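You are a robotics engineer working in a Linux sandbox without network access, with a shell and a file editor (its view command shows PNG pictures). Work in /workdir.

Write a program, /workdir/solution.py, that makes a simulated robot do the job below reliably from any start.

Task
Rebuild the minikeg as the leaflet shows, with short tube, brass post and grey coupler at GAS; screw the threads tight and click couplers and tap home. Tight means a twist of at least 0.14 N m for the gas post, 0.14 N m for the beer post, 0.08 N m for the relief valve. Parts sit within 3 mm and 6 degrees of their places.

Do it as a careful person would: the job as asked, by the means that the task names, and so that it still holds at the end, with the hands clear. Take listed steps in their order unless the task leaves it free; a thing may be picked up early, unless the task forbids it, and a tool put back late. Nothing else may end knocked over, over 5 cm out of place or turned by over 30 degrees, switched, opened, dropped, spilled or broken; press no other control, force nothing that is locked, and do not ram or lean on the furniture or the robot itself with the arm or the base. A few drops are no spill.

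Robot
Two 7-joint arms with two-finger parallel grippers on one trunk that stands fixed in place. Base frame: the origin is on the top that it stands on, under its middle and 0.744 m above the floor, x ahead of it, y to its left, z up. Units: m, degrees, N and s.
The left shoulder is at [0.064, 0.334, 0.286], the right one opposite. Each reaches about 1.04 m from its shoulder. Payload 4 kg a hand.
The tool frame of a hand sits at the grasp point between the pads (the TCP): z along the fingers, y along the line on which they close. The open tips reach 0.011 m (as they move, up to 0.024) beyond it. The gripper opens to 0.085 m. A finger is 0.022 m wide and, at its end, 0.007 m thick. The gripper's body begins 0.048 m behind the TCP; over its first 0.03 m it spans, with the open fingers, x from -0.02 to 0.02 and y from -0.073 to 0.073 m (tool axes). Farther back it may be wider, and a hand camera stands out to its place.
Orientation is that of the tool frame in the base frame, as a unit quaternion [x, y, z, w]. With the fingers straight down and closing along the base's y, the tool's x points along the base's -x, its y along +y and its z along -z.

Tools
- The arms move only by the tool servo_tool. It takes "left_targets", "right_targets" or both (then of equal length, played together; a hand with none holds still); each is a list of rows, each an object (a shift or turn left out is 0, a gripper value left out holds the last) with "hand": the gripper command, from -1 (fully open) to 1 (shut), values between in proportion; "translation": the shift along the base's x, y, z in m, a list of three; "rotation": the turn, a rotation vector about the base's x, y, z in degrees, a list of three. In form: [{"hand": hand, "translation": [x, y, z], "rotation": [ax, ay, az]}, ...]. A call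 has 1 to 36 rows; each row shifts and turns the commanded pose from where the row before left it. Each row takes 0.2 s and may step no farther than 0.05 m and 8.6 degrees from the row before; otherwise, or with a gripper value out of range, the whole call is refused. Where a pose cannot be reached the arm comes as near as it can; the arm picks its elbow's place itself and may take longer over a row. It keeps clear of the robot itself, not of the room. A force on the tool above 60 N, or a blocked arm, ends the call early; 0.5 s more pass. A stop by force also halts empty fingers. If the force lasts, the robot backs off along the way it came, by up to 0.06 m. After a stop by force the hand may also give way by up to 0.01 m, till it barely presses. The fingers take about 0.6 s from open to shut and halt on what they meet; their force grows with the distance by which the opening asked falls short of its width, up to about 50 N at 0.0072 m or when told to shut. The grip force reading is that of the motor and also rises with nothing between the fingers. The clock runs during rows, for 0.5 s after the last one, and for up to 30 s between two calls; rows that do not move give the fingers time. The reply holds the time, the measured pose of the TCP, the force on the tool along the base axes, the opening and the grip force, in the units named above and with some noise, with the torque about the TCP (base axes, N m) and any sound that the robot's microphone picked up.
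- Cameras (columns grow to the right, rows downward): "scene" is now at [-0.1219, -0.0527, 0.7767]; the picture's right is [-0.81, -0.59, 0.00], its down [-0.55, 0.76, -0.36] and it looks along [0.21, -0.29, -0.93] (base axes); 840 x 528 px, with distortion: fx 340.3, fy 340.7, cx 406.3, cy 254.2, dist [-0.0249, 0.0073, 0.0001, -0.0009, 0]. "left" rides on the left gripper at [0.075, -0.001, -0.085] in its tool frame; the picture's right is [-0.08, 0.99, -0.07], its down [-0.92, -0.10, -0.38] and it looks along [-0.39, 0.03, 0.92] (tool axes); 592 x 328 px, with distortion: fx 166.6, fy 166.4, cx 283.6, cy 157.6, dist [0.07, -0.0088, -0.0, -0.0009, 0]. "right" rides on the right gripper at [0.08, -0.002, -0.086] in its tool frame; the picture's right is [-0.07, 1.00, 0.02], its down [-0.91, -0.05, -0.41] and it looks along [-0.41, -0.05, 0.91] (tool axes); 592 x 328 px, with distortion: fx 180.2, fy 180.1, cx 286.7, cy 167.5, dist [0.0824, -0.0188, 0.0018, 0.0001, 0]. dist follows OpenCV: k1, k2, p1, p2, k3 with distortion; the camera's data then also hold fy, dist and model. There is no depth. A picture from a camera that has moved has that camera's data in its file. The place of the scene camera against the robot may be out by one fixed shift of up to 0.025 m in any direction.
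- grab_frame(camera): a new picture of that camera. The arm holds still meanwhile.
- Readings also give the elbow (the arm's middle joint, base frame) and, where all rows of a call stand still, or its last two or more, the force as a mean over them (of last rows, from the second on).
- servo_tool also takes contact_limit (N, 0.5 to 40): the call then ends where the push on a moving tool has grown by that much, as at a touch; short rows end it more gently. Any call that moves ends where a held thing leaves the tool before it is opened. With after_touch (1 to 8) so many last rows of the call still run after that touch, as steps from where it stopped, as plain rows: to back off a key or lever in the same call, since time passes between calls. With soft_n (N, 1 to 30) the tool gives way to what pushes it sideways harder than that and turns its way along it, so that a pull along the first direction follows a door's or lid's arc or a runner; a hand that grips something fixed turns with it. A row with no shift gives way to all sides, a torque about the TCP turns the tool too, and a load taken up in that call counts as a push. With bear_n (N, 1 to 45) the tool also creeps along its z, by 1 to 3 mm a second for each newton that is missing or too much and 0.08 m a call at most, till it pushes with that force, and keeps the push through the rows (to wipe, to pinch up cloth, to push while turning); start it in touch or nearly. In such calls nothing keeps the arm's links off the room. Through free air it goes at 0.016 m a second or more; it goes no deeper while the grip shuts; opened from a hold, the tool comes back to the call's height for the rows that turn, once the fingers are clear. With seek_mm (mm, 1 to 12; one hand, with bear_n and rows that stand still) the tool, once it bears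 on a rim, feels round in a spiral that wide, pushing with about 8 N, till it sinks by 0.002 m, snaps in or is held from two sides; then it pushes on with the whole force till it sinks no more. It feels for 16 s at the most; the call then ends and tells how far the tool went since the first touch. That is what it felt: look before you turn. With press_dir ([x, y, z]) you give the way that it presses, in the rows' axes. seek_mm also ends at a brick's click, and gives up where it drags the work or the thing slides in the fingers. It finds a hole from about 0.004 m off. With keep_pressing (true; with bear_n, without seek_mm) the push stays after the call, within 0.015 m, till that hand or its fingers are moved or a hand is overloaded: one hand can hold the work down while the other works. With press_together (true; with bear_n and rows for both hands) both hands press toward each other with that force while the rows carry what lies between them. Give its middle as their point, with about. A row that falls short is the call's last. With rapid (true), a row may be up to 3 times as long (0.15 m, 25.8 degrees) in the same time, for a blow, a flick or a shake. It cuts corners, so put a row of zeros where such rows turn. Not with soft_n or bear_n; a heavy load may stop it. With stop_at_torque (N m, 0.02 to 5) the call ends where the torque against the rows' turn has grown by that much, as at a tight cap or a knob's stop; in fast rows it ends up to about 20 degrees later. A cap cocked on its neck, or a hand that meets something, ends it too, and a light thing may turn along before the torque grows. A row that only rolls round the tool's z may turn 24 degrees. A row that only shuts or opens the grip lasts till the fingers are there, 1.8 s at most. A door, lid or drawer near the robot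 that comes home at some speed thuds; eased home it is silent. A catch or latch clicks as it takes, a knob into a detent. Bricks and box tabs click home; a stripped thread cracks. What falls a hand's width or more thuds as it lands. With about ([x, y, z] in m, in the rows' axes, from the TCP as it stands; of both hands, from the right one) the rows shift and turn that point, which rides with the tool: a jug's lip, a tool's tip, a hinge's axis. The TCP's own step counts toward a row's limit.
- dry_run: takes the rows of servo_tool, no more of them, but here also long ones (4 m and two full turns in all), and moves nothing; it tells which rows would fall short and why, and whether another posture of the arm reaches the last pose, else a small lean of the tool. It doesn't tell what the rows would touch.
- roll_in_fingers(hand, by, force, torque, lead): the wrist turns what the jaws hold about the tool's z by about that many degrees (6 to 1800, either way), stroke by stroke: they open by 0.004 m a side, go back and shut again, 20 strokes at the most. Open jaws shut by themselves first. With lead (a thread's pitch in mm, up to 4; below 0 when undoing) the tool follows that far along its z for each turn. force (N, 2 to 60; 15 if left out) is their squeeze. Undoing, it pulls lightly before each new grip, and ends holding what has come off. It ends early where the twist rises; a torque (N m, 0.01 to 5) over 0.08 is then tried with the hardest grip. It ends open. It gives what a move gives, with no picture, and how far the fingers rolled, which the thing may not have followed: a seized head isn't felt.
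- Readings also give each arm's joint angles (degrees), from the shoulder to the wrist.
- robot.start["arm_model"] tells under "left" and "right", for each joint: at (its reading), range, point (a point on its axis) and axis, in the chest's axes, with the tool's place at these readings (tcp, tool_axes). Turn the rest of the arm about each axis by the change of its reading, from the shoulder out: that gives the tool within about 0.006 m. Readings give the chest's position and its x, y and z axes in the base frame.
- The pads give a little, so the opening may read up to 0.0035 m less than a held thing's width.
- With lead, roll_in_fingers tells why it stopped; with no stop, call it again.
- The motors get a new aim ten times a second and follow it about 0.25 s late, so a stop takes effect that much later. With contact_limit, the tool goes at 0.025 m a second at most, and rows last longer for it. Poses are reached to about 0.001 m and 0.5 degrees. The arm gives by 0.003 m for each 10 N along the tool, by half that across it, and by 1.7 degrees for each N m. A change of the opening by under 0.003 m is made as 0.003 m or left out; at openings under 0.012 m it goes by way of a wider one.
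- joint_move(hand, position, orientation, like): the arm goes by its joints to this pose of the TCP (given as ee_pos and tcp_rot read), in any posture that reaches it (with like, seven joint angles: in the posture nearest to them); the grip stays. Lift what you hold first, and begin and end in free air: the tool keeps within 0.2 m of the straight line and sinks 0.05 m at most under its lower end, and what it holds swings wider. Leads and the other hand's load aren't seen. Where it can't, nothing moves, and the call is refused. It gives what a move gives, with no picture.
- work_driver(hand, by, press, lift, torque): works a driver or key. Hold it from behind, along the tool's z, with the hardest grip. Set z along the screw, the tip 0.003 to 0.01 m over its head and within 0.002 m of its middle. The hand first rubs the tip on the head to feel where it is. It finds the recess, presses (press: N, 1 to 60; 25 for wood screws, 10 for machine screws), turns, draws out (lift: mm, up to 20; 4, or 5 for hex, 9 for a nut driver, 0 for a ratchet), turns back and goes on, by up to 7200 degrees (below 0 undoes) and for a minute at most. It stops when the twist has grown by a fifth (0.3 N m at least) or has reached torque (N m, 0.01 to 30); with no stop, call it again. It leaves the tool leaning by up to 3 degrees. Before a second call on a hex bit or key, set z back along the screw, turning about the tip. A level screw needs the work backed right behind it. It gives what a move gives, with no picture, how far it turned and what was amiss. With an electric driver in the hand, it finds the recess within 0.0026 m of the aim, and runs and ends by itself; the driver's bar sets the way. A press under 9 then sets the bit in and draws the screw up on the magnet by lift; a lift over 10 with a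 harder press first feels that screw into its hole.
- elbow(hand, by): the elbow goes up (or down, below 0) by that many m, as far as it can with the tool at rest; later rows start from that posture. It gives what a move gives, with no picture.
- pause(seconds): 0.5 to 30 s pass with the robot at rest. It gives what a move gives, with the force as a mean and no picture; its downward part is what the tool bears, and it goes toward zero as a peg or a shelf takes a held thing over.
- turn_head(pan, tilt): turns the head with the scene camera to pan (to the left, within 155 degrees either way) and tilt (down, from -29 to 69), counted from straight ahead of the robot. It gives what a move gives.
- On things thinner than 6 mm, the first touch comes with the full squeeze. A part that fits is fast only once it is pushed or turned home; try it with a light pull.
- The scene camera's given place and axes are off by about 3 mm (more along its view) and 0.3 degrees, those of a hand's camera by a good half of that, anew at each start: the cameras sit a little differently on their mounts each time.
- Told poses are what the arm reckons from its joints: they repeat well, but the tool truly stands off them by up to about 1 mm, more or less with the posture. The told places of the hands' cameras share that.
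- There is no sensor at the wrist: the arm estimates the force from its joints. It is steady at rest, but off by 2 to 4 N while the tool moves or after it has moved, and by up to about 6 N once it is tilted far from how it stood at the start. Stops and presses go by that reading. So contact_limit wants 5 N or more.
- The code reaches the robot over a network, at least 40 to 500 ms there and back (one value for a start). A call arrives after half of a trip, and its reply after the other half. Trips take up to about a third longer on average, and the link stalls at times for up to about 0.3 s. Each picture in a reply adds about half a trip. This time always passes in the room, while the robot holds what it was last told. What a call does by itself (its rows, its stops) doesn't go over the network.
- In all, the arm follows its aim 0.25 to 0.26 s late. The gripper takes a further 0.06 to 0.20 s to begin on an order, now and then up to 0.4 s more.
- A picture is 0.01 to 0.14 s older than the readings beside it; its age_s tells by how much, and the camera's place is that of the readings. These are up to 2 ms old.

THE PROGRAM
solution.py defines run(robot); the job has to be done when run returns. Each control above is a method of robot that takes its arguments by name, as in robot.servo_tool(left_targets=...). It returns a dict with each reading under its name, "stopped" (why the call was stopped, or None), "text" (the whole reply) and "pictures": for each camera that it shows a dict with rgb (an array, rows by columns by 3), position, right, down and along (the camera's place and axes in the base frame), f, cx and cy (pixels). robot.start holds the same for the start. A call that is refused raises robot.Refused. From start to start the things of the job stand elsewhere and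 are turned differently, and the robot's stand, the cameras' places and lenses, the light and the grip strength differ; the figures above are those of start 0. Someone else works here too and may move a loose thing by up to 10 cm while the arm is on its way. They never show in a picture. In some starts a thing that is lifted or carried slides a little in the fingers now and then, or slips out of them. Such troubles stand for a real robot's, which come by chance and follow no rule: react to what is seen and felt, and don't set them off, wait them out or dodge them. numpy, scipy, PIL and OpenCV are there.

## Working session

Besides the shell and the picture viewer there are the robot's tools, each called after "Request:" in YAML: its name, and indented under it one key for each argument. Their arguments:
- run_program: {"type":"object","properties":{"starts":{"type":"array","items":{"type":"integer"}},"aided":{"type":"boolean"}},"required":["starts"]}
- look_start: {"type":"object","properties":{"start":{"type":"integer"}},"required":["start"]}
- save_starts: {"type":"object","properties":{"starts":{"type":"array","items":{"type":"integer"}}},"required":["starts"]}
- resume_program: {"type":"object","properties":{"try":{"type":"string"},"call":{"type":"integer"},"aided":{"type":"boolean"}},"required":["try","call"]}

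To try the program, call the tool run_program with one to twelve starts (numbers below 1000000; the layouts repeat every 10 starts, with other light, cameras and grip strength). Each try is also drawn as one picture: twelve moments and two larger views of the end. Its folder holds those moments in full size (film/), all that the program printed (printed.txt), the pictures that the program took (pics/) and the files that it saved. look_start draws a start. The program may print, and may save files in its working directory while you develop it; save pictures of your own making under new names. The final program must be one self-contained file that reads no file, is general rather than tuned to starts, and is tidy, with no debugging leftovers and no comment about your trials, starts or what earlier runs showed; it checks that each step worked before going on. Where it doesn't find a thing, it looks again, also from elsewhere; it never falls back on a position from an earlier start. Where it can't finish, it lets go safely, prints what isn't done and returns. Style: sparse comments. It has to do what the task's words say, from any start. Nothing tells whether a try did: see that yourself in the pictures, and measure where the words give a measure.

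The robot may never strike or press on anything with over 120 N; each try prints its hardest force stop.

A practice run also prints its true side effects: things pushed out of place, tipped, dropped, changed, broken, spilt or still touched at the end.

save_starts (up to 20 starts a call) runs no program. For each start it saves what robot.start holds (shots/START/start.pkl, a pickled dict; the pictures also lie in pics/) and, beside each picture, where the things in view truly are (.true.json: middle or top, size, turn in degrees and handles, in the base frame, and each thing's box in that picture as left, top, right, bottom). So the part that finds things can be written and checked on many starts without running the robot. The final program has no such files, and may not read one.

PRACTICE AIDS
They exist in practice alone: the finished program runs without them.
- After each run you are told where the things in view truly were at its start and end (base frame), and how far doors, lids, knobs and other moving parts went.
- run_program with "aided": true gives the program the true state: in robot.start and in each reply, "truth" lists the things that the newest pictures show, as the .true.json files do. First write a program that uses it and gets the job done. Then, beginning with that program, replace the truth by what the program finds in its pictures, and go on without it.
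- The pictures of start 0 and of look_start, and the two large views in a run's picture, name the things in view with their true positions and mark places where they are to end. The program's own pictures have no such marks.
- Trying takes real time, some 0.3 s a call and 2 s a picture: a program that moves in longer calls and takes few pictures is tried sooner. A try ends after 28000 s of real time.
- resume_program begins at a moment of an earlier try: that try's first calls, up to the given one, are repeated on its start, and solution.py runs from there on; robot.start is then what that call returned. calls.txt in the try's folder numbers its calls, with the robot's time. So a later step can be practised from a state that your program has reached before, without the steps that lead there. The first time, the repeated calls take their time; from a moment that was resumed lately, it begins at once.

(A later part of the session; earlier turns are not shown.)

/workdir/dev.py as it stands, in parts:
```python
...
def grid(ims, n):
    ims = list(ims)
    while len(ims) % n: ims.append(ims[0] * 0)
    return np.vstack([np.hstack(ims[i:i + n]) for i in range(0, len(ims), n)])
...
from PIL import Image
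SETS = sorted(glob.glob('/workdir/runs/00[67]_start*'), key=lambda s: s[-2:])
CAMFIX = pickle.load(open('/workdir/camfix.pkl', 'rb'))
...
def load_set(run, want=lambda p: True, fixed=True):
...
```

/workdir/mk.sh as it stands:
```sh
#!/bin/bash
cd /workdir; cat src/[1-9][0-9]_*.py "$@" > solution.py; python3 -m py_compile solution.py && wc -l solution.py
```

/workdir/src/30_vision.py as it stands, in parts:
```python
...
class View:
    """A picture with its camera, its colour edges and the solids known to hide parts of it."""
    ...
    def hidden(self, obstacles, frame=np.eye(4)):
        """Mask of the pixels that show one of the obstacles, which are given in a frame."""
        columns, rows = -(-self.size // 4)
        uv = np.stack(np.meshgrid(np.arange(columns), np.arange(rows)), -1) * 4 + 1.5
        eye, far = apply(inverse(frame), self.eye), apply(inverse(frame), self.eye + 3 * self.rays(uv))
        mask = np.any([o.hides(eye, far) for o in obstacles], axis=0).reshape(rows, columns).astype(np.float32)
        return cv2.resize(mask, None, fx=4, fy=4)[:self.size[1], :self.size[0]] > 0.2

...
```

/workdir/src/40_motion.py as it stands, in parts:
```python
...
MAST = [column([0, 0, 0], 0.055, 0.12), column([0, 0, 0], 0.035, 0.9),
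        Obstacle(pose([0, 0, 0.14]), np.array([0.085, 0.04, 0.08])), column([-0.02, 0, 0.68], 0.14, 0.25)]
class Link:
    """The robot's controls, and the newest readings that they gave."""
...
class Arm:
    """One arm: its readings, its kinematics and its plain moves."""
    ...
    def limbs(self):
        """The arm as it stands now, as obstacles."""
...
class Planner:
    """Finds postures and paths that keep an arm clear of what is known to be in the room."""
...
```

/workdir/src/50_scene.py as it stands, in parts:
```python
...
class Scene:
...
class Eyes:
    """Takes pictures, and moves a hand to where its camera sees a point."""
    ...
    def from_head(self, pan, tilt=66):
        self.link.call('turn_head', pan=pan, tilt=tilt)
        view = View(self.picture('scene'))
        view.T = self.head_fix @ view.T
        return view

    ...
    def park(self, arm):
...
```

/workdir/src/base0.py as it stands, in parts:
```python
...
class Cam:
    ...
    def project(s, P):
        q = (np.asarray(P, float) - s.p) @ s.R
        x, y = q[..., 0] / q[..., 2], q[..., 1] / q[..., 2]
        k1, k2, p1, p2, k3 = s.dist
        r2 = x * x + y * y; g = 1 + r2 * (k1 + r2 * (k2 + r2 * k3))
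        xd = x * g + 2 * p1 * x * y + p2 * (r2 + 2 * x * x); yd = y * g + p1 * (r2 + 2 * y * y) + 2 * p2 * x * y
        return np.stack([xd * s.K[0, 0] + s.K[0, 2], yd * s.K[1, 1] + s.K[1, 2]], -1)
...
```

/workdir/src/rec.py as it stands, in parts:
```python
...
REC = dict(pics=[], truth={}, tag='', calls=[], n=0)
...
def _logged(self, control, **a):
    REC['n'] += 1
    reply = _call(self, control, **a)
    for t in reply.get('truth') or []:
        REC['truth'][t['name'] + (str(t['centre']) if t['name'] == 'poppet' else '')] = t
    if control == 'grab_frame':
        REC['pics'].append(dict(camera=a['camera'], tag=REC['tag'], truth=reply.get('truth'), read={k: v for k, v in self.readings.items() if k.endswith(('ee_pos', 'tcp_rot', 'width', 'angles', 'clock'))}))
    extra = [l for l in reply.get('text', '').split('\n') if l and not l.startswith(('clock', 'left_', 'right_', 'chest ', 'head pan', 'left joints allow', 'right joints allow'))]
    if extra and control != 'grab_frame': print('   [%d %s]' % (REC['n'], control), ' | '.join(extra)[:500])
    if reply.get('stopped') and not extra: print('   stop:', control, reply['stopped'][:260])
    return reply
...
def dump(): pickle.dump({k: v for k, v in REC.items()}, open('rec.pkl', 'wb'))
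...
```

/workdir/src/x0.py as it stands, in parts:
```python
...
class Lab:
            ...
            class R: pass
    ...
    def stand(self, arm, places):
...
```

```bash
cd /workdir
paste <(sed -n 268,365p runs/011_start26/calls.txt) <(sed -n 268,365p runs/012_start26/calls.txt) | awk '{d=$2-$6; if (d-p>0.25||p-d>0.25) print $0, d; p=d}'; echo; paste <(sed -n 1,267p runs/011_start26/calls.txt) <(sed -n 1,267p runs/012_start26/calls.txt) | awk '{d=$2-$6; if (d-p>0.15||p-d>0.15) print $0, d; p=d}'; echo;  paste <(sed -n 1,137p runs/010_start26/calls.txt) <(sed -n 1,137p runs/011_start26/calls.txt) | awk '{d=$2-$6; if (d-p>0.15||p-d>0.15) print $0, d; p=d}'
```

```text
297 468.2 s servo_tool	297 468.4 s servo_tool -0.2
305 487.1 s servo_tool	305 487.6 s servo_tool -0.5
339 536.3 s servo_tool	339 535.9 s servo_tool 0.4
344 540.4 s servo_tool	344 540.3 s servo_tool 0.1
356 554.8 s servo_tool	356 554.1 s servo_tool 0.7
357 558.2 s servo_tool	357 555.3 s servo_tool 2.9
359 623.2 s roll_in_fingers	359 596.0 s roll_in_fingers 27.2
360 644.6 s roll_in_fingers	360 598.8 s roll_in_fingers 45.8
365 649.8 s joint_move	365 607.1 s joint_move 42.7


87 133.1 s servo_tool	87 133.3 s servo_tool -0.2
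102 153.8 s servo_tool	102 153.7 s servo_tool 0.1
136 195.3 s servo_tool	136 194.2 s servo_tool 1.1
```

View /workdir/runs/012_start26/film.png

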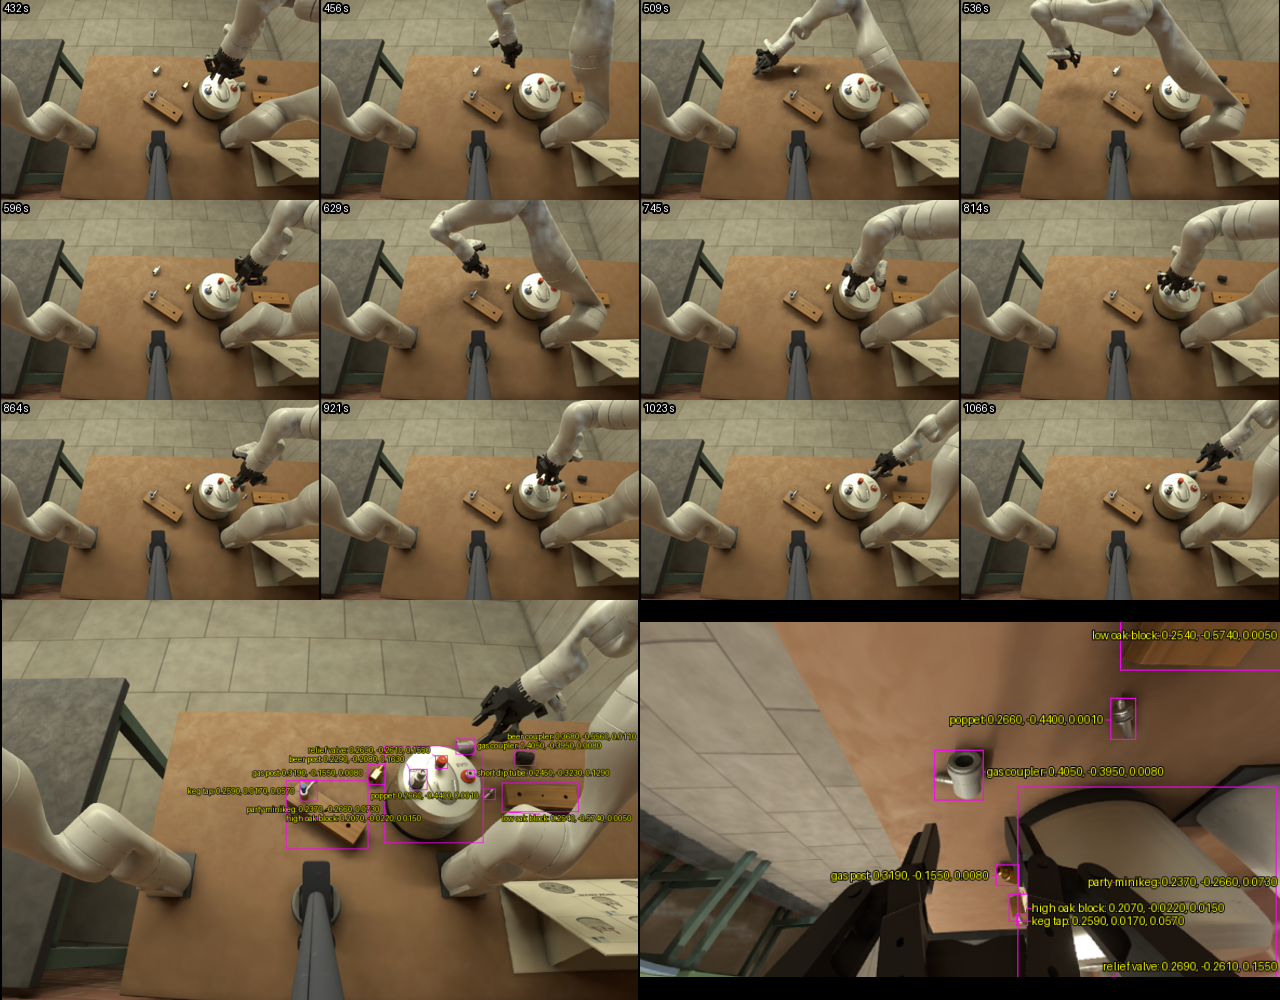

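```bash
cd /workdir
python3 - <<'E'
import pickle,glob,numpy as np,cv2
for run in sorted(glob.glob('runs/00[67]_start*'),key=lambda s:s[-2:]):
    T=list(pickle.load(open(run+'/rec.pkl','rb'))['truth'].values())
    L=[t for t in T if t['name']=='leaflet'][0]; K=[t for t in T if 'minikeg' in t['name']][0]
    a=np.radians(L['yaw']-90); R=np.array([[np.cos(a),np.sin(a)],[-np.sin(a),np.cos(a)]])
    rel=lambda t:R@(np.array(t['centre'][:2])-K['centre'][:2])
    P=np.array([rel(t) for t in T if t not in (L,K)])
    print(run[-2:],'keg',K['centre'][:2],K['yaw'],'leaf',rel(L).round(2),L['yaw'],'parts x',P[:,0].min().round(2),P[:,0].max().round(2),'y',P[:,1].min().round(2),P[:,1].max().round(2),[(t['name'][:3],t['tilt']) for t in T if 'block' in t['name']], len(T))
ims=[cv2.resize(cv2.imread(f'shots/{i}/pics/000_scene.png'),None,fx=.45,fy=.45,interpolation=cv2.INTER_AREA) for i in range(12)]
cv2.imwrite('v/a.png',np.vstack([np.hstack(ims[i:i+4]) for i in range(0,12,4)]))
E
```

```text
20 keg [0.229, -0.302] 93.0 leaf [-0.31 -0.37] 85.0 parts x -0.14 0.15 y -0.43 0.28 [('low', 0), ('hig', 0)] 14
21 keg [0.305, -0.256] -64.0 leaf [-0.46 -0.17] 91.0 parts x -0.2 0.11 y -0.36 0.35 [('low', 0), ('hig', 0)] 14
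22 keg [0.292, -0.299] 107.0 leaf [-0.39 -0.28] 94.0 parts x -0.17 0.04 y -0.43 0.35 [('low', 90), ('hig', 0)] 14
23 keg [0.22, -0.076] -103.0 leaf [-0.27 -0.27] -90.0 parts x -0.04 0.21 y -0.34 0.37 [('hig', 0), ('low', 0)] 14
24 keg [0.276, -0.274] -146.0 leaf [-0.28 -0.43] 87.0 parts x -0.22 0.18 y -0.37 0.38 [('low', 180), ('hig', 0)] 14
25 keg [0.219, -0.206] 87.0 leaf [-0.34 -0.3 ] 83.0 parts x -0.09 0.19 y -0.42 0.32 [('low', 0), ('hig', 0)] 14
26 keg [0.236, -0.266] 98.0 leaf [-0.29 -0.36] 90.0 parts x -0.06 0.21 y -0.37 0.28 [('low', 0), ('hig', 0)] 14
27 keg [0.265, -0.3] -143.0 leaf [-0.31 -0.35] 85.0 parts x -0.14 0.18 y -0.36 0.36 [('low', 0), ('hig', 0)] 14
28 keg [0.29, -0.29] -22.0 leaf [-0.26 -0.31] 94.0 parts x -0.11 0.16 y -0.33 0.4 [('low', 0), ('hig', 0)] 14
29 keg [0.299, -0.28] 57.0 leaf [-0.27 -0.36] 94.0 parts x -0.14 0.17 y -0.38 0.37 [('low', 90), ('hig', 0)] 14
```

View /workdir/v/a.png

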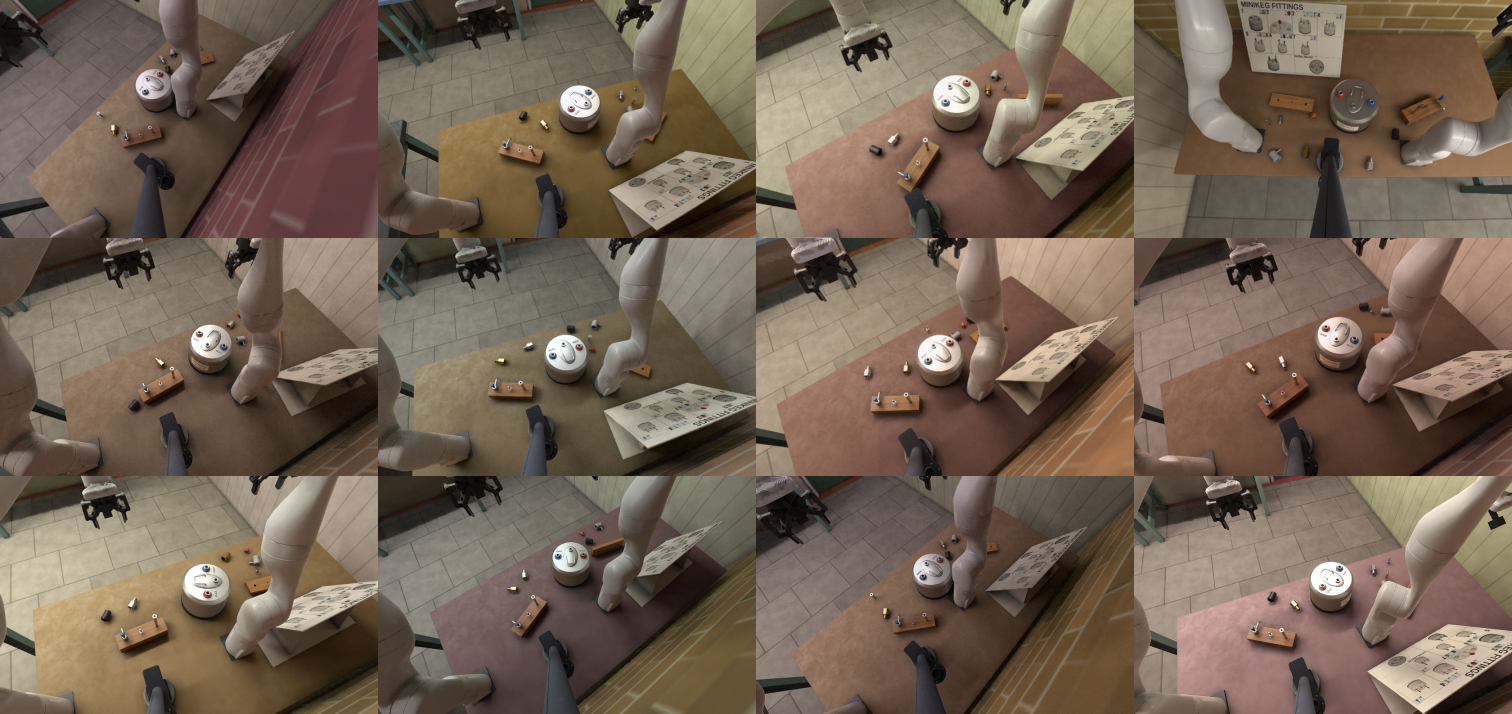

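```bash
cd /workdir; cat > src/e5.py <<'E'

def run(robot):
    link = Link(robot); arms = [Arm(link, 'left'), Arm(link, 'right')]; scene = Scene(); planner = Planner(arms, scene); eyes = Eyes(link, arms, planner)
    REC['start'] = {k: v for k, v in robot.start.items()}
    for arm in arms: eyes.park(arm)
    REC['tag'] = 'head'
    for pan in (-110, -55, 110, 55, 0): eyes.from_head(pan)
    dump()
E
python3 - <<'E'
s=open('/workdir/src/rec.py').read()
s=s.replace("'left joints allow', 'right joints allow'))","'left joints allow', 'right joints allow', 'stops so far'))")
open('/workdir/src/rec.py','w').write(s)
E
./mk.sh src/rec.py src/e5.py
```

```text
1184 solution.py
```

Request:
run_program:
  starts: [0,1,2,3,4,5,6,7,8,9,10,13]
  aided: true

```text
start 0: the program ran to its end; ended at 22 s after 15 calls; force stops 0; side effects: none; picture: runs/013_start0/film.png
truly, at the start (base frame, m): party minikeg middle [0.229, -0.302, 0.074], turned 93.0 degrees; short dip tube middle [0.399, -0.039, 0.018], turned 142.0 degrees; poppet middle [0.22, -0.729, 0.017], turned -68.0 degrees; long dip tube middle [0.104, -0.127, 0.064], turned 119.0 degrees; poppet middle [0.143, -0.079, 0.05], turned -162.0 degrees; gas post middle [0.285, -0.021, 0.009], turned 136.0 degrees; gas coupler middle [0.333, -0.595, 0.009], turned -132.0 degrees; beer post middle [0.362, -0.512, 0.009], turned 157.0 degrees; beer coupler middle [0.286, -0.472, 0.012], turned 132.0 degrees; relief valve middle [0.359, -0.386, 0.006], turned -67.0 degrees; keg tap middle [0.198, -0.043, 0.058], turned 51.0 degrees; low oak block middle [0.177, -0.631, 0.006], turned 54.0 degrees
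truly, at the end (base frame, m): party minikeg middle [0.229, -0.302, 0.074], turned 93.0 degrees; short dip tube middle [0.399, -0.039, 0.018], turned 142.0 degrees; poppet middle [0.22, -0.729, 0.017], turned -68.0 degrees; long dip tube middle [0.104, -0.127, 0.064], turned 119.0 degrees; poppet middle [0.143, -0.079, 0.05], turned -162.0 degrees; gas post middle [0.285, -0.021, 0.009], turned 136.0 degrees; gas coupler middle [0.333, -0.595, 0.009], turned -132.0 degrees; beer post middle [0.362, -0.512, 0.009], turned 157.0 degrees; beer coupler middle [0.286, -0.472, 0.012], turned 132.0 degrees; relief valve middle [0.359, -0.386, 0.006], turned -67.0 degrees; keg tap middle [0.198, -0.043, 0.058], turned 51.0 degrees; low oak block middle [0.177, -0.631, 0.006], turned 54.0 degrees; leaflet middle [-0.113, -0.64, 0.129], turned 85.0 degrees

start 1: the program ran to its end; ended at 24 s after 15 calls; force stops 0; side effects: none; picture: runs/013_start1/film.png
truly, at the start (base frame, m): party minikeg middle [0.305, -0.256, 0.07], turned -64.0 degrees; short dip tube middle [0.271, -0.548, 0.014], turned 42.0 degrees; poppet middle [0.346, -0.613, 0.013], turned -1.0 degrees; long dip tube middle [0.187, 0.004, 0.06], turned 29.0 degrees; poppet middle [0.224, 0.054, 0.046], turned -93.0 degrees; gas post middle [0.317, -0.086, 0.005], turned -164.0 degrees; gas coupler middle [0.229, -0.516, 0.005], turned -96.0 degrees; beer post middle [0.333, -0.511, 0.005], turned 151.0 degrees; beer coupler middle [0.409, -0.007, 0.008], turned -40.0 degrees; keg tap middle [0.277, 0.092, 0.054], turned 54.0 degrees
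truly, at the end (base frame, m): party minikeg middle [0.305, -0.256, 0.07], turned -64.0 degrees; short dip tube middle [0.271, -0.548, 0.014], turned 42.0 degrees; poppet middle [0.346, -0.613, 0.013], turned -1.0 degrees; long dip tube middle [0.187, 0.004, 0.06], turned 29.0 degrees; poppet middle [0.224, 0.054, 0.046], turned -93.0 degrees; gas post middle [0.317, -0.086, 0.005], turned -164.0 degrees; gas coupler middle [0.229, -0.516, 0.005], turned -96.0 degrees; beer post middle [0.333, -0.511, 0.005], turned 151.0 degrees; beer coupler middle [0.409, -0.007, 0.008], turned -40.0 degrees; relief valve middle [0.111, -0.401, 0.002], turned 177.0 degrees; keg tap middle [0.277, 0.092, 0.054], turned 54.0 degrees; low oak block middle [0.123, -0.575, 0.002], turned 122.0 degrees

start 2: the program ran to its end; ended at 21 s after 14 calls; force stops 0; side effects: none; picture: runs/013_start2/film.png
truly, at the start (base frame, m): party minikeg middle [0.292, -0.299, 0.073], turned 107.0 degrees; short dip tube middle [0.278, -0.547, 0.018], turned -153.0 degrees; poppet middle [0.222, -0.738, 0.016], turned -128.0 degrees; long dip tube middle [0.192, -0.117, 0.063], turned 99.0 degrees; poppet middle [0.162, -0.062, 0.049], turned -154.0 degrees; gas post middle [0.308, -0.474, 0.009], turned 142.0 degrees; gas coupler middle [0.354, -0.558, 0.008], turned -134.0 degrees; beer post middle [0.311, -0.028, 0.009], turned -65.0 degrees; beer coupler middle [0.303, 0.054, 0.011], turned 33.0 degrees; keg tap middle [0.15, 0.002, 0.057], turned 119.0 degrees; low oak block middle [0.148, -0.623, 0.026], turned 59.0 degrees; high oak block middle [0.162, -0.062, 0.016], turned 119.0 degrees
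truly, at the end (base frame, m): party minikeg middle [0.292, -0.299, 0.073], turned 107.0 degrees; short dip tube middle [0.278, -0.547, 0.018], turned -153.0 degrees; poppet middle [0.222, -0.738, 0.016], turned -128.0 degrees; long dip tube middle [0.192, -0.117, 0.063], turned 99.0 degrees; poppet middle [0.162, -0.062, 0.049], turned -154.0 degrees; gas post middle [0.308, -0.474, 0.009], turned 142.0 degrees; gas coupler middle [0.354, -0.558, 0.008], turned -134.0 degrees; beer post middle [0.311, -0.028, 0.009], turned -65.0 degrees; beer coupler middle [0.303, 0.054, 0.011], turned 33.0 degrees; relief valve middle [0.143, -0.46, 0.006], turned 125.0 degrees; keg tap middle [0.15, 0.002, 0.057], turned 119.0 degrees; low oak block middle [0.148, -0.623, 0.026], turned 59.0 degrees; leaflet middle [-0.075, -0.602, 0.128], turned 94.0 degrees

start 3: the program ran to its end; ended at 24 s after 15 calls; force stops 0; side effects: none; picture: runs/013_start3/film.png
truly, at the start (base frame, m): party minikeg middle [0.22, -0.076, 0.077], turned -103.0 degrees; short dip tube middle [0.138, 0.267, 0.021], turned -143.0 degrees; poppet middle [0.162, 0.225, 0.005], turned 93.0 degrees; long dip tube middle [0.221, -0.327, 0.067], turned -170.0 degrees; poppet middle [0.251, -0.381, 0.053], turned 23.0 degrees; gas post middle [0.034, 0.098, 0.012], turned -1.0 degrees; gas coupler middle [0.012, 0.212, 0.012], turned -31.0 degrees; beer post middle [0.007, -0.158, 0.012], turned -6.0 degrees; beer coupler middle [0.133, -0.262, 0.015], turned -6.0 degrees; relief valve middle [0.189, 0.086, 0.009], turned -126.0 degrees; keg tap middle [0.263, -0.445, 0.061], turned -61.0 degrees; high oak block middle [0.251, -0.381, 0.019], turned -61.0 degrees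; leaflet middle [0.487, 0.192, 0.132], turned -90.0 degrees
truly, at the end (base frame, m): party minikeg middle [0.22, -0.076, 0.077], turned -103.0 degrees; short dip tube middle [0.138, 0.267, 0.021], turned -143.0 degrees; poppet middle [0.162, 0.225, 0.005], turned 93.0 degrees; long dip tube middle [0.221, -0.327, 0.067], turned -170.0 degrees; poppet middle [0.251, -0.381, 0.053], turned 23.0 degrees; gas post middle [0.034, 0.098, 0.012], turned -1.0 degrees; gas coupler middle [0.012, 0.212, 0.012], turned -31.0 degrees; beer post middle [0.007, -0.158, 0.012], turned -6.0 degrees; beer coupler middle [0.133, -0.262, 0.015], turned -6.0 degrees; relief valve middle [0.189, 0.086, 0.009], turned -126.0 degrees; keg tap middle [0.263, -0.445, 0.061], turned -61.0 degrees; high oak block middle [0.251, -0.381, 0.019], turned -61.0 degrees

start 4: the program ran to its end; ended at 26 s after 16 calls; force stops 0; side effects: none; picture: runs/013_start4/film.png
truly, at the start (base frame, m): party minikeg middle [0.276, -0.274, 0.073], turned -146.0 degrees; poppet middle [0.407, -0.655, 0.016], turned 46.0 degrees; long dip tube middle [0.224, -0.08, 0.063], turned -140.0 degrees; poppet middle [0.214, -0.019, 0.049], turned -127.0 degrees; gas post middle [0.334, -0.049, 0.009], turned 22.0 degrees; gas coupler middle [0.288, -0.459, 0.009], turned -175.0 degrees; beer post middle [0.403, -0.465, 0.009], turned -64.0 degrees; beer coupler middle [0.182, 0.114, 0.011], turned 117.0 degrees; relief valve middle [0.441, -0.543, 0.006], turned -101.0 degrees; keg tap middle [0.225, 0.045, 0.057], turned 99.0 degrees; low oak block middle [0.212, -0.61, 0.006], turned 147.0 degrees; high oak block middle [0.214, -0.019, 0.016], turned 99.0 degrees
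truly, at the end (base frame, m): party minikeg middle [0.276, -0.274, 0.073], turned -146.0 degrees; short dip tube middle [0.043, -0.439, 0.018], turned 72.0 degrees; poppet middle [0.407, -0.655, 0.016], turned 46.0 degrees; long dip tube middle [0.224, -0.08, 0.063], turned -140.0 degrees; poppet middle [0.214, -0.019, 0.049], turned -127.0 degrees; gas post middle [0.334, -0.049, 0.009], turned 22.0 degrees; gas coupler middle [0.288, -0.459, 0.009], turned -175.0 degrees; beer post middle [0.403, -0.465, 0.009], turned -64.0 degrees; beer coupler middle [0.182, 0.114, 0.011], turned 117.0 degrees; relief valve middle [0.441, -0.543, 0.006], turned -101.0 degrees; keg tap middle [0.225, 0.045, 0.057], turned 99.0 degrees; low oak block middle [0.212, -0.61, 0.006], turned 147.0 degrees; leaflet middle [-0.03, -0.689, 0.128], turned 87.0 degrees

start 5: the program ran to its end; ended at 21 s after 14 calls; force stops 0; side effects: none; picture: runs/013_start5/film.png
truly, at the start (base frame, m): party minikeg middle [0.219, -0.206, 0.076], turned 87.0 degrees; short dip tube middle [0.299, -0.376, 0.02], turned 5.0 degrees; long dip tube middle [0.171, 0.007, 0.065], turned 41.0 degrees; poppet middle [0.198, 0.063, 0.051], turned 38.0 degrees; gas post middle [0.364, 0.074, 0.011], turned 61.0 degrees; gas coupler middle [0.364, -0.454, 0.011], turned -118.0 degrees; beer post middle [0.385, -0.076, 0.011], turned 95.0 degrees; beer coupler middle [0.397, -0.319, 0.014], turned -111.0 degrees; relief valve middle [0.243, -0.364, 0.008], turned 58.0 degrees; keg tap middle [0.242, 0.111, 0.059], turned 65.0 degrees
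truly, at the end (base frame, m): party minikeg middle [0.219, -0.206, 0.076], turned 87.0 degrees; short dip tube middle [0.299, -0.376, 0.02], turned 5.0 degrees; poppet middle [0.181, -0.62, 0.018], turned -155.0 degrees; long dip tube middle [0.171, 0.007, 0.065], turned 41.0 degrees; poppet middle [0.198, 0.063, 0.051], turned 38.0 degrees; gas post middle [0.364, 0.074, 0.011], turned 61.0 degrees; gas coupler middle [0.364, -0.454, 0.011], turned -118.0 degrees; beer post middle [0.385, -0.076, 0.011], turned 95.0 degrees; beer coupler middle [0.397, -0.319, 0.014], turned -111.0 degrees; relief valve middle [0.243, -0.364, 0.008], turned 58.0 degrees; keg tap middle [0.242, 0.111, 0.059], turned 65.0 degrees; low oak block middle [0.096, -0.485, 0.008], turned 41.0 degrees

start 6: the program ran to its end; ended at 30 s after 15 calls; force stops 0; side effects: none; picture: runs/013_start6/film.png
truly, at the start (base frame, m): party minikeg middle [0.236, -0.266, 0.073], turned 98.0 degrees; short dip tube middle [0.326, -0.634, 0.017], turned 37.0 degrees; poppet middle [0.448, -0.34, 0.016], turned -17.0 degrees; long dip tube middle [0.171, -0.073, 0.063], turned 169.0 degrees; poppet middle [0.207, -0.022, 0.049], turned -140.0 degrees; gas post middle [0.329, -0.144, 0.008], turned -35.0 degrees; gas coupler middle [0.337, -0.425, 0.008], turned 16.0 degrees; beer post middle [0.418, 0.005, 0.008], turned -36.0 degrees; beer coupler middle [0.368, -0.556, 0.011], turned 72.0 degrees; relief valve middle [0.364, -0.503, 0.005], turned -27.0 degrees; keg tap middle [0.259, 0.017, 0.057], turned 55.0 degrees; low oak block middle [0.254, -0.574, 0.005], turned 87.0 degrees
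truly, at the end (base frame, m): party minikeg middle [0.236, -0.266, 0.073], turned 98.0 degrees; short dip tube middle [0.326, -0.634, 0.017], turned 37.0 degrees; poppet middle [0.448, -0.34, 0.016], turned -17.0 degrees; long dip tube middle [0.171, -0.073, 0.063], turned 169.0 degrees; poppet middle [0.207, -0.022, 0.049], turned -140.0 degrees; gas post middle [0.329, -0.144, 0.008], turned -35.0 degrees; gas coupler middle [0.337, -0.425, 0.008], turned 16.0 degrees; beer post middle [0.418, 0.005, 0.008], turned -36.0 degrees; beer coupler middle [0.368, -0.556, 0.011], turned 72.0 degrees; relief valve middle [0.364, -0.503, 0.005], turned -27.0 degrees; keg tap middle [0.259, 0.017, 0.057], turned 55.0 degrees; low oak block middle [0.254, -0.574, 0.005], turned 87.0 degrees; leaflet middle [-0.052, -0.628, 0.128], turned 90.0 degrees
   [6 turn_head] the head leant on something, up to 78 N | hardest press of base, trunk or arm so far: 78 N | stopped: the robot was blocked; the commanded pose is now the measured one
   [8 turn_head] hardest press of base, trunk or arm so far: 78 N
   [10 turn_head] the head leant on something, up to 81 N | hardest press of base, trunk or arm so far: 81 N | stopped: the robot was blocked; the commanded pose is now the measured one
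   [12 turn_head] hardest press of base, trunk or arm so far: 81 N
   [14 turn_head] hardest press of base, trunk or arm so far: 81 N

start 7: the program ran to its end; ended at 23 s after 15 calls; force stops 0; side effects: none; picture: runs/013_start7/film.png
truly, at the start (base frame, m): party minikeg middle [0.265, -0.3, 0.074], turned -143.0 degrees; short dip tube middle [0.264, -0.664, 0.019], turned 165.0 degrees; poppet middle [0.385, -0.557, 0.017], turned -100.0 degrees; long dip tube middle [0.194, -0.083, 0.064], turned 100.0 degrees; poppet middle [0.18, -0.023, 0.05], turned 79.0 degrees; gas post middle [0.353, 0.055, 0.01], turned -160.0 degrees; gas coupler middle [0.361, -0.617, 0.009], turned -18.0 degrees; beer post middle [0.317, -0.069, 0.01], turned 177.0 degrees; beer coupler middle [0.427, -0.536, 0.012], turned 69.0 degrees; keg tap middle [0.187, 0.042, 0.058], turned 102.0 degrees; high oak block middle [0.18, -0.023, 0.017], turned 102.0 degrees; low oak block middle [0.197, -0.56, 0.007], turned 61.0 degrees
truly, at the end (base frame, m): party minikeg middle [0.265, -0.3, 0.074], turned -143.0 degrees; short dip tube middle [0.264, -0.664, 0.019], turned 165.0 degrees; poppet middle [0.385, -0.557, 0.017], turned -100.0 degrees; long dip tube middle [0.194, -0.083, 0.064], turned 100.0 degrees; poppet middle [0.18, -0.023, 0.05], turned 79.0 degrees; gas post middle [0.353, 0.055, 0.01], turned -160.0 degrees; gas coupler middle [0.361, -0.617, 0.009], turned -18.0 degrees; beer post middle [0.317, -0.069, 0.01], turned 177.0 degrees; beer coupler middle [0.427, -0.536, 0.012], turned 69.0 degrees; relief valve middle [0.111, -0.475, 0.007], turned 23.0 degrees; keg tap middle [0.187, 0.042, 0.058], turned 102.0 degrees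; low oak block middle [0.197, -0.56, 0.007], turned 61.0 degrees; leaflet middle [-0.079, -0.623, 0.129], turned 85.0 degrees

start 8: the program ran to its end; ended at 21 s after 15 calls; force stops 0; side effects: none; picture: runs/013_start8/film.png
truly, at the start (base frame, m): party minikeg middle [0.29, -0.29, 0.075], turned -22.0 degrees; poppet middle [0.336, -0.583, 0.018], turned 178.0 degrees; long dip tube middle [0.226, -0.065, 0.065], turned -52.0 degrees; poppet middle [0.223, -0.003, 0.051], turned 152.0 degrees; gas post middle [0.465, -0.489, 0.01], turned -64.0 degrees; gas coupler middle [0.392, -0.602, 0.01], turned 79.0 degrees; beer post middle [0.373, -0.003, 0.01], turned -40.0 degrees; beer coupler middle [0.354, 0.113, 0.013], turned -35.0 degrees; relief valve middle [0.465, -0.605, 0.007], turned -47.0 degrees; keg tap middle [0.239, 0.06, 0.059], turned 94.0 degrees; low oak block middle [0.26, -0.588, 0.007], turned 85.0 degrees; high oak block middle [0.223, -0.003, 0.017], turned 94.0 degrees
truly, at the end (base frame, m): party minikeg middle [0.29, -0.29, 0.075], turned -22.0 degrees; short dip tube middle [0.194, -0.517, 0.019], turned 28.0 degrees; poppet middle [0.336, -0.583, 0.018], turned 178.0 degrees; long dip tube middle [0.226, -0.065, 0.065], turned -52.0 degrees; poppet middle [0.223, -0.003, 0.051], turned 152.0 degrees; gas post middle [0.465, -0.489, 0.01], turned -64.0 degrees; gas coupler middle [0.392, -0.602, 0.01], turned 79.0 degrees; beer post middle [0.373, -0.003, 0.01], turned -40.0 degrees; beer coupler middle [0.354, 0.113, 0.013], turned -35.0 degrees; relief valve middle [0.465, -0.605, 0.007], turned -47.0 degrees; keg tap middle [0.239, 0.06, 0.059], turned 94.0 degrees; leaflet middle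 [0.05, -0.617, 0.13], turned 94.0 degrees; low oak block middle [0.26, -0.588, 0.007], turned 85.0 degrees
   [6 turn_head] the head leant on something, up to 79 N | hardest press of base, trunk or arm so far: 79 N | stopped: the robot was blocked; the commanded pose is now the measured one
   [8 turn_head] hardest press of base, trunk or arm so far: 79 N
   [10 turn_head] the head leant on something, up to 64 N | hardest press of base, trunk or arm so far: 79 N | stopped: the robot was blocked; the commanded pose is now the measured one
   [12 turn_head] hardest press of base, trunk or arm so far: 79 N
   [14 turn_head] hardest press of base, trunk or arm so far: 79 N

start 9: the program ran to its end; ended at 23 s after 15 calls; force stops 0; side effects: none; picture: runs/013_start9/film.png
truly, at the start (base frame, m): party minikeg middle [0.299, -0.28, 0.073], turned 57.0 degrees; short dip tube middle [0.177, -0.537, 0.017], turned -176.0 degrees; poppet middle [0.268, -0.66, 0.016], turned -53.0 degrees; long dip tube middle [0.223, -0.04, 0.063], turned 2.0 degrees; poppet middle [0.199, 0.016, 0.049], turned 169.0 degrees; gas post middle [0.38, 0.026, 0.008], turned 52.0 degrees; gas coupler middle [0.463, -0.592, 0.008], turned -171.0 degrees; beer post middle [0.422, -0.066, 0.008], turned -23.0 degrees; beer coupler middle [0.407, -0.475, 0.011], turned -131.0 degrees; relief valve middle [0.481, -0.478, 0.005], turned -171.0 degrees; keg tap middle [0.192, 0.081, 0.057], turned 113.0 degrees; low oak block middle [0.307, -0.525, 0.025], turned 79.0 degrees
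truly, at the end (base frame, m): party minikeg middle [0.299, -0.28, 0.073], turned 57.0 degrees; short dip tube middle [0.177, -0.537, 0.017], turned -176.0 degrees; poppet middle [0.268, -0.66, 0.016], turned -53.0 degrees; long dip tube middle [0.223, -0.04, 0.063], turned 2.0 degrees; poppet middle [0.199, 0.016, 0.049], turned 169.0 degrees; gas post middle [0.38, 0.026, 0.008], turned 52.0 degrees; gas coupler middle [0.463, -0.592, 0.008], turned -171.0 degrees; beer post middle [0.422, -0.066, 0.008], turned -23.0 degrees; beer coupler middle [0.407, -0.475, 0.011], turned -131.0 degrees; relief valve middle [0.481, -0.478, 0.005], turned -171.0 degrees; keg tap middle [0.192, 0.081, 0.057], turned 113.0 degrees; leaflet middle [0.053, -0.655, 0.128], turned 94.0 degrees; low oak block middle [0.307, -0.525, 0.025], turned 79.0 degrees
   [6 turn_head] the head leant on something, up to 81 N | hardest press of base, trunk or arm so far: 81 N | stopped: the robot was blocked; the commanded pose is now the measured one
   [8 turn_head] hardest press of base, trunk or arm so far: 81 N
   [10 turn_head] the head leant on something, up to 81 N | hardest press of base, trunk or arm so far: 81 N | stopped: the robot was blocked; the commanded pose is now the measured one
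   [12 turn_head] hardest press of base, trunk or arm so far: 81 N
   [14 turn_head] hardest press of base, trunk or arm so far: 81 N

start 10: the program ran to its end; ended at 24 s after 15 calls; force stops 0; side effects: none; picture: runs/013_start10/film.png
truly, at the start (base frame, m): party minikeg middle [0.229, -0.302, 0.074], turned 93.0 degrees; short dip tube middle [0.399, -0.039, 0.018], turned 142.0 degrees; poppet middle [0.22, -0.729, 0.017], turned -68.0 degrees; long dip tube middle [0.104, -0.127, 0.064], turned 119.0 degrees; poppet middle [0.143, -0.079, 0.05], turned -162.0 degrees; gas post middle [0.285, -0.021, 0.009], turned 136.0 degrees; gas coupler middle [0.333, -0.595, 0.009], turned -132.0 degrees; beer post middle [0.362, -0.512, 0.009], turned 157.0 degrees; beer coupler middle [0.286, -0.472, 0.012], turned 132.0 degrees; relief valve middle [0.359, -0.386, 0.006], turned -67.0 degrees; keg tap middle [0.198, -0.043, 0.058], turned 51.0 degrees; low oak block middle [0.177, -0.631, 0.006], turned 54.0 degrees
truly, at the end (base frame, m): party minikeg middle [0.229, -0.302, 0.074], turned 93.0 degrees; short dip tube middle [0.399, -0.039, 0.018], turned 142.0 degrees; poppet middle [0.22, -0.729, 0.017], turned -68.0 degrees; long dip tube middle [0.104, -0.127, 0.064], turned 119.0 degrees; poppet middle [0.143, -0.079, 0.05], turned -162.0 degrees; gas post middle [0.285, -0.021, 0.009], turned 136.0 degrees; gas coupler middle [0.333, -0.595, 0.009], turned -132.0 degrees; beer post middle [0.362, -0.512, 0.009], turned 157.0 degrees; beer coupler middle [0.286, -0.472, 0.012], turned 132.0 degrees; relief valve middle [0.359, -0.386, 0.006], turned -67.0 degrees; keg tap middle [0.198, -0.043, 0.058], turned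 51.0 degrees; low oak block middle [0.177, -0.631, 0.006], turned 54.0 degrees; leaflet middle [-0.113, -0.64, 0.129], turned 85.0 degrees

start 13: the program ran to its end; ended at 25 s after 15 calls; force stops 0; side effects: none; picture: runs/013_start13/film.png
truly, at the start (base frame, m): party minikeg middle [0.22, -0.076, 0.077], turned -103.0 degrees; short dip tube middle [0.138, 0.267, 0.021], turned -143.0 degrees; poppet middle [0.162, 0.225, 0.005], turned 93.0 degrees; long dip tube middle [0.221, -0.327, 0.067], turned -170.0 degrees; poppet middle [0.251, -0.381, 0.053], turned 23.0 degrees; gas post middle [0.034, 0.098, 0.012], turned -1.0 degrees; gas coupler middle [0.012, 0.212, 0.012], turned -31.0 degrees; beer post middle [0.007, -0.158, 0.012], turned -6.0 degrees; beer coupler middle [0.133, -0.262, 0.015], turned -6.0 degrees; relief valve middle [0.189, 0.086, 0.009], turned -126.0 degrees; keg tap middle [0.263, -0.445, 0.061], turned -61.0 degrees; high oak block middle [0.251, -0.381, 0.019], turned -61.0 degrees; leaflet middle [0.487, 0.192, 0.132], turned -90.0 degrees
truly, at the end (base frame, m): party minikeg middle [0.22, -0.076, 0.077], turned -103.0 degrees; short dip tube middle [0.138, 0.267, 0.021], turned -143.0 degrees; poppet middle [0.162, 0.225, 0.005], turned 93.0 degrees; long dip tube middle [0.221, -0.327, 0.067], turned -170.0 degrees; poppet middle [0.251, -0.381, 0.053], turned 23.0 degrees; gas post middle [0.034, 0.098, 0.012], turned -1.0 degrees; gas coupler middle [0.012, 0.212, 0.012], turned -31.0 degrees; beer post middle [0.007, -0.158, 0.012], turned -6.0 degrees; beer coupler middle [0.133, -0.262, 0.015], turned -6.0 degrees; relief valve middle [0.189, 0.086, 0.009], turned -126.0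 degrees; keg tap middle [0.263, -0.445, 0.061], turned -61.0 degrees; high oak block middle [0.251, -0.381, 0.019], turned -61.0 degrees
```

```bash
cd /workdir; mkdir -p data; for d in runs/013_start*; do cp -r $d data/; done; rm -rf data/*/film; du -sh data; python3 - <<'E'
import json,glob,numpy as np,pickle,cv2
for s in (0,1,2,3,4,5,6,7,8,9,10,13):
    out=[]
    for f in sorted(glob.glob(f'data/013_start{s}/pics/*scene.json')):
        if 'true' in f: continue
        d=json.load(open(f)); a=d['along']; out.append((np.round(d['position'],2).tolist(), round(np.degrees(np.arctan2(a[1],a[0])))))
    print(s,out[0],out[1],out[3],out[-1], d['f'])
ims=[cv2.resize(cv2.imread(f),None,fx=.55,fy=.55,interpolation=cv2.INTER_AREA) for f in sorted(glob.glob('data/013_start6/pics/*scene.png'))]
cv2.imwrite('v/a.png',np.vstack([np.hstack(ims[i:i+3]) for i in range(0,6,3)]))
E
```

```text
92M	data
0 ([-0.12, -0.05, 0.78], -54) ([-0.18, -0.07, 0.78], -110) ([-0.18, 0.07, 0.78], 110) ([-0.09, 0.0, 0.78], 0) 340.3
1 ([-0.09, -0.03, 0.78], -22) ([-0.18, -0.07, 0.78], -110) ([-0.18, 0.07, 0.78], 110) ([-0.09, -0.0, 0.78], 0) 406.0
2 ([-0.1, -0.04, 0.79], -31) ([-0.18, -0.07, 0.78], -110) ([-0.18, 0.07, 0.78], 110) ([-0.09, -0.0, 0.78], 0) 477.5
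3 ([-0.1, 0.01, 0.78], 5) ([-0.18, -0.07, 0.78], -110) ([-0.18, 0.07, 0.78], 110) ([-0.09, -0.0, 0.78], 0) 419.8
4 ([-0.09, -0.03, 0.79], -22) ([-0.18, -0.07, 0.78], -110) ([-0.18, 0.07, 0.78], 110) ([-0.09, 0.0, 0.78], 0) 415.3
5 ([-0.09, -0.03, 0.78], -24) ([-0.18, -0.07, 0.78], -110) ([-0.18, 0.07, 0.78], 110) ([-0.09, 0.0, 0.78], 0) 395.6
6 ([-0.1, -0.05, 0.79], -38) ([-0.17, -0.07, 0.78], -98) ([-0.17, 0.07, 0.78], 95) ([-0.09, -0.0, 0.78], 0) 430.7
7 ([-0.09, -0.03, 0.79], -27) ([-0.18, -0.07, 0.78], -110) ([-0.18, 0.07, 0.78], 110) ([-0.09, 0.0, 0.78], 0) 457.8
8 ([-0.09, -0.03, 0.79], -21) ([-0.17, -0.07, 0.78], -98) ([-0.17, 0.07, 0.78], 101) ([-0.09, 0.0, 0.78], 0) 463.1
9 ([-0.1, -0.04, 0.78], -34) ([-0.17, -0.07, 0.78], -95) ([-0.17, 0.07, 0.78], 98) ([-0.09, 0.0, 0.78], 0) 376.9
10 ([-0.11, -0.05, 0.78], -49) ([-0.18, -0.07, 0.78], -110) ([-0.18, 0.07, 0.78], 110) ([-0.09, 0.0, 0.78], 0) 369.1
13 ([-0.1, 0.0, 0.78], 3) ([-0.18, -0.07, 0.78], -110) ([-0.18, 0.07, 0.78], 110) ([-0.09, -0.0, 0.78], 0) 450.5
```

View /workdir/v/a.png

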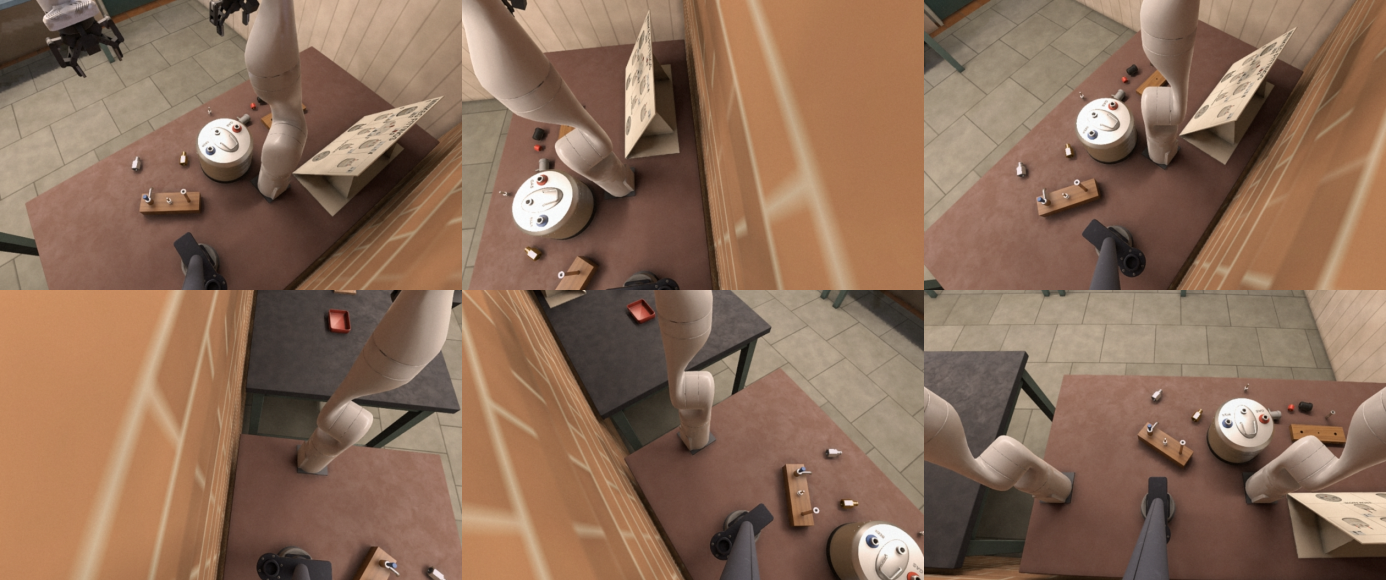

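```bash
cd /workdir
python3 - <<'E'
s=open('dev.py').read()
s=s.replace("SETS = sorted(glob.glob('/workdir/runs/00[67]_start*'), key=lambda s: s[-2:])","def sets(tag): return sorted(glob.glob(f'/workdir/data/{tag}_start*'), key=lambda s: int(s.split('start')[-1]))")
s+='''
class FakeRobot:
    Refused = RuntimeError
def fake(run):
    rec = pickle.load(open(run + '/rec.pkl', 'rb')); r = FakeRobot(); r.start = rec['start']; link = Link(r)
    return link, [Arm(link, 'left'), Arm(link, 'right')]
'''
open('dev.py','w').write(s)
E
cat > t12.py <<'E'
from dev import *
ims=[]
for run in ['/workdir/data/013_start6','/workdir/data/013_start3']:
    V,truth=load_set(run); link,arms=fake(run)
    for v in (V[1],V[4]):
        link.readings.update(v.read)
        m=v.hidden(MAST[:3]+arms[0].limbs()+arms[1].limbs())
        im=v.rgb[...,::-1].astype(np.uint8).copy()
        im[cv2.morphologyEx(m.astype(np.uint8),cv2.MORPH_GRADIENT,np.ones((2,2)))>0]=(0,255,0)
        for x in (0,-0.05,-0.1,-0.155):
            for z in (0,0.1,0.2,0.3,0.4,0.5):
                u=v.project(np.array([x,0,z])); cv2.circle(im,tuple(int(a) for a in u),2,(0,0,255) if z==0 else (255,255,0),-1)
        ims.append(im)
cv2.imwrite('v/a.png',grid(ims,2))
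d=pickle.load(open('runs/005_start1/pole.pkl','rb')); v=View(d); im=v.rgb[...,::-1].astype(np.uint8).copy(); m=v.hidden(MAST)
im[cv2.morphologyEx(m.astype(np.uint8),cv2.MORPH_GRADIENT,np.ones((2,2)))>0]=(0,255,0); cv2.imwrite('v/b.png',im); print(v.eye)
E
python3 t12.py
```

```text
[0.29 0.03 0.36]
```

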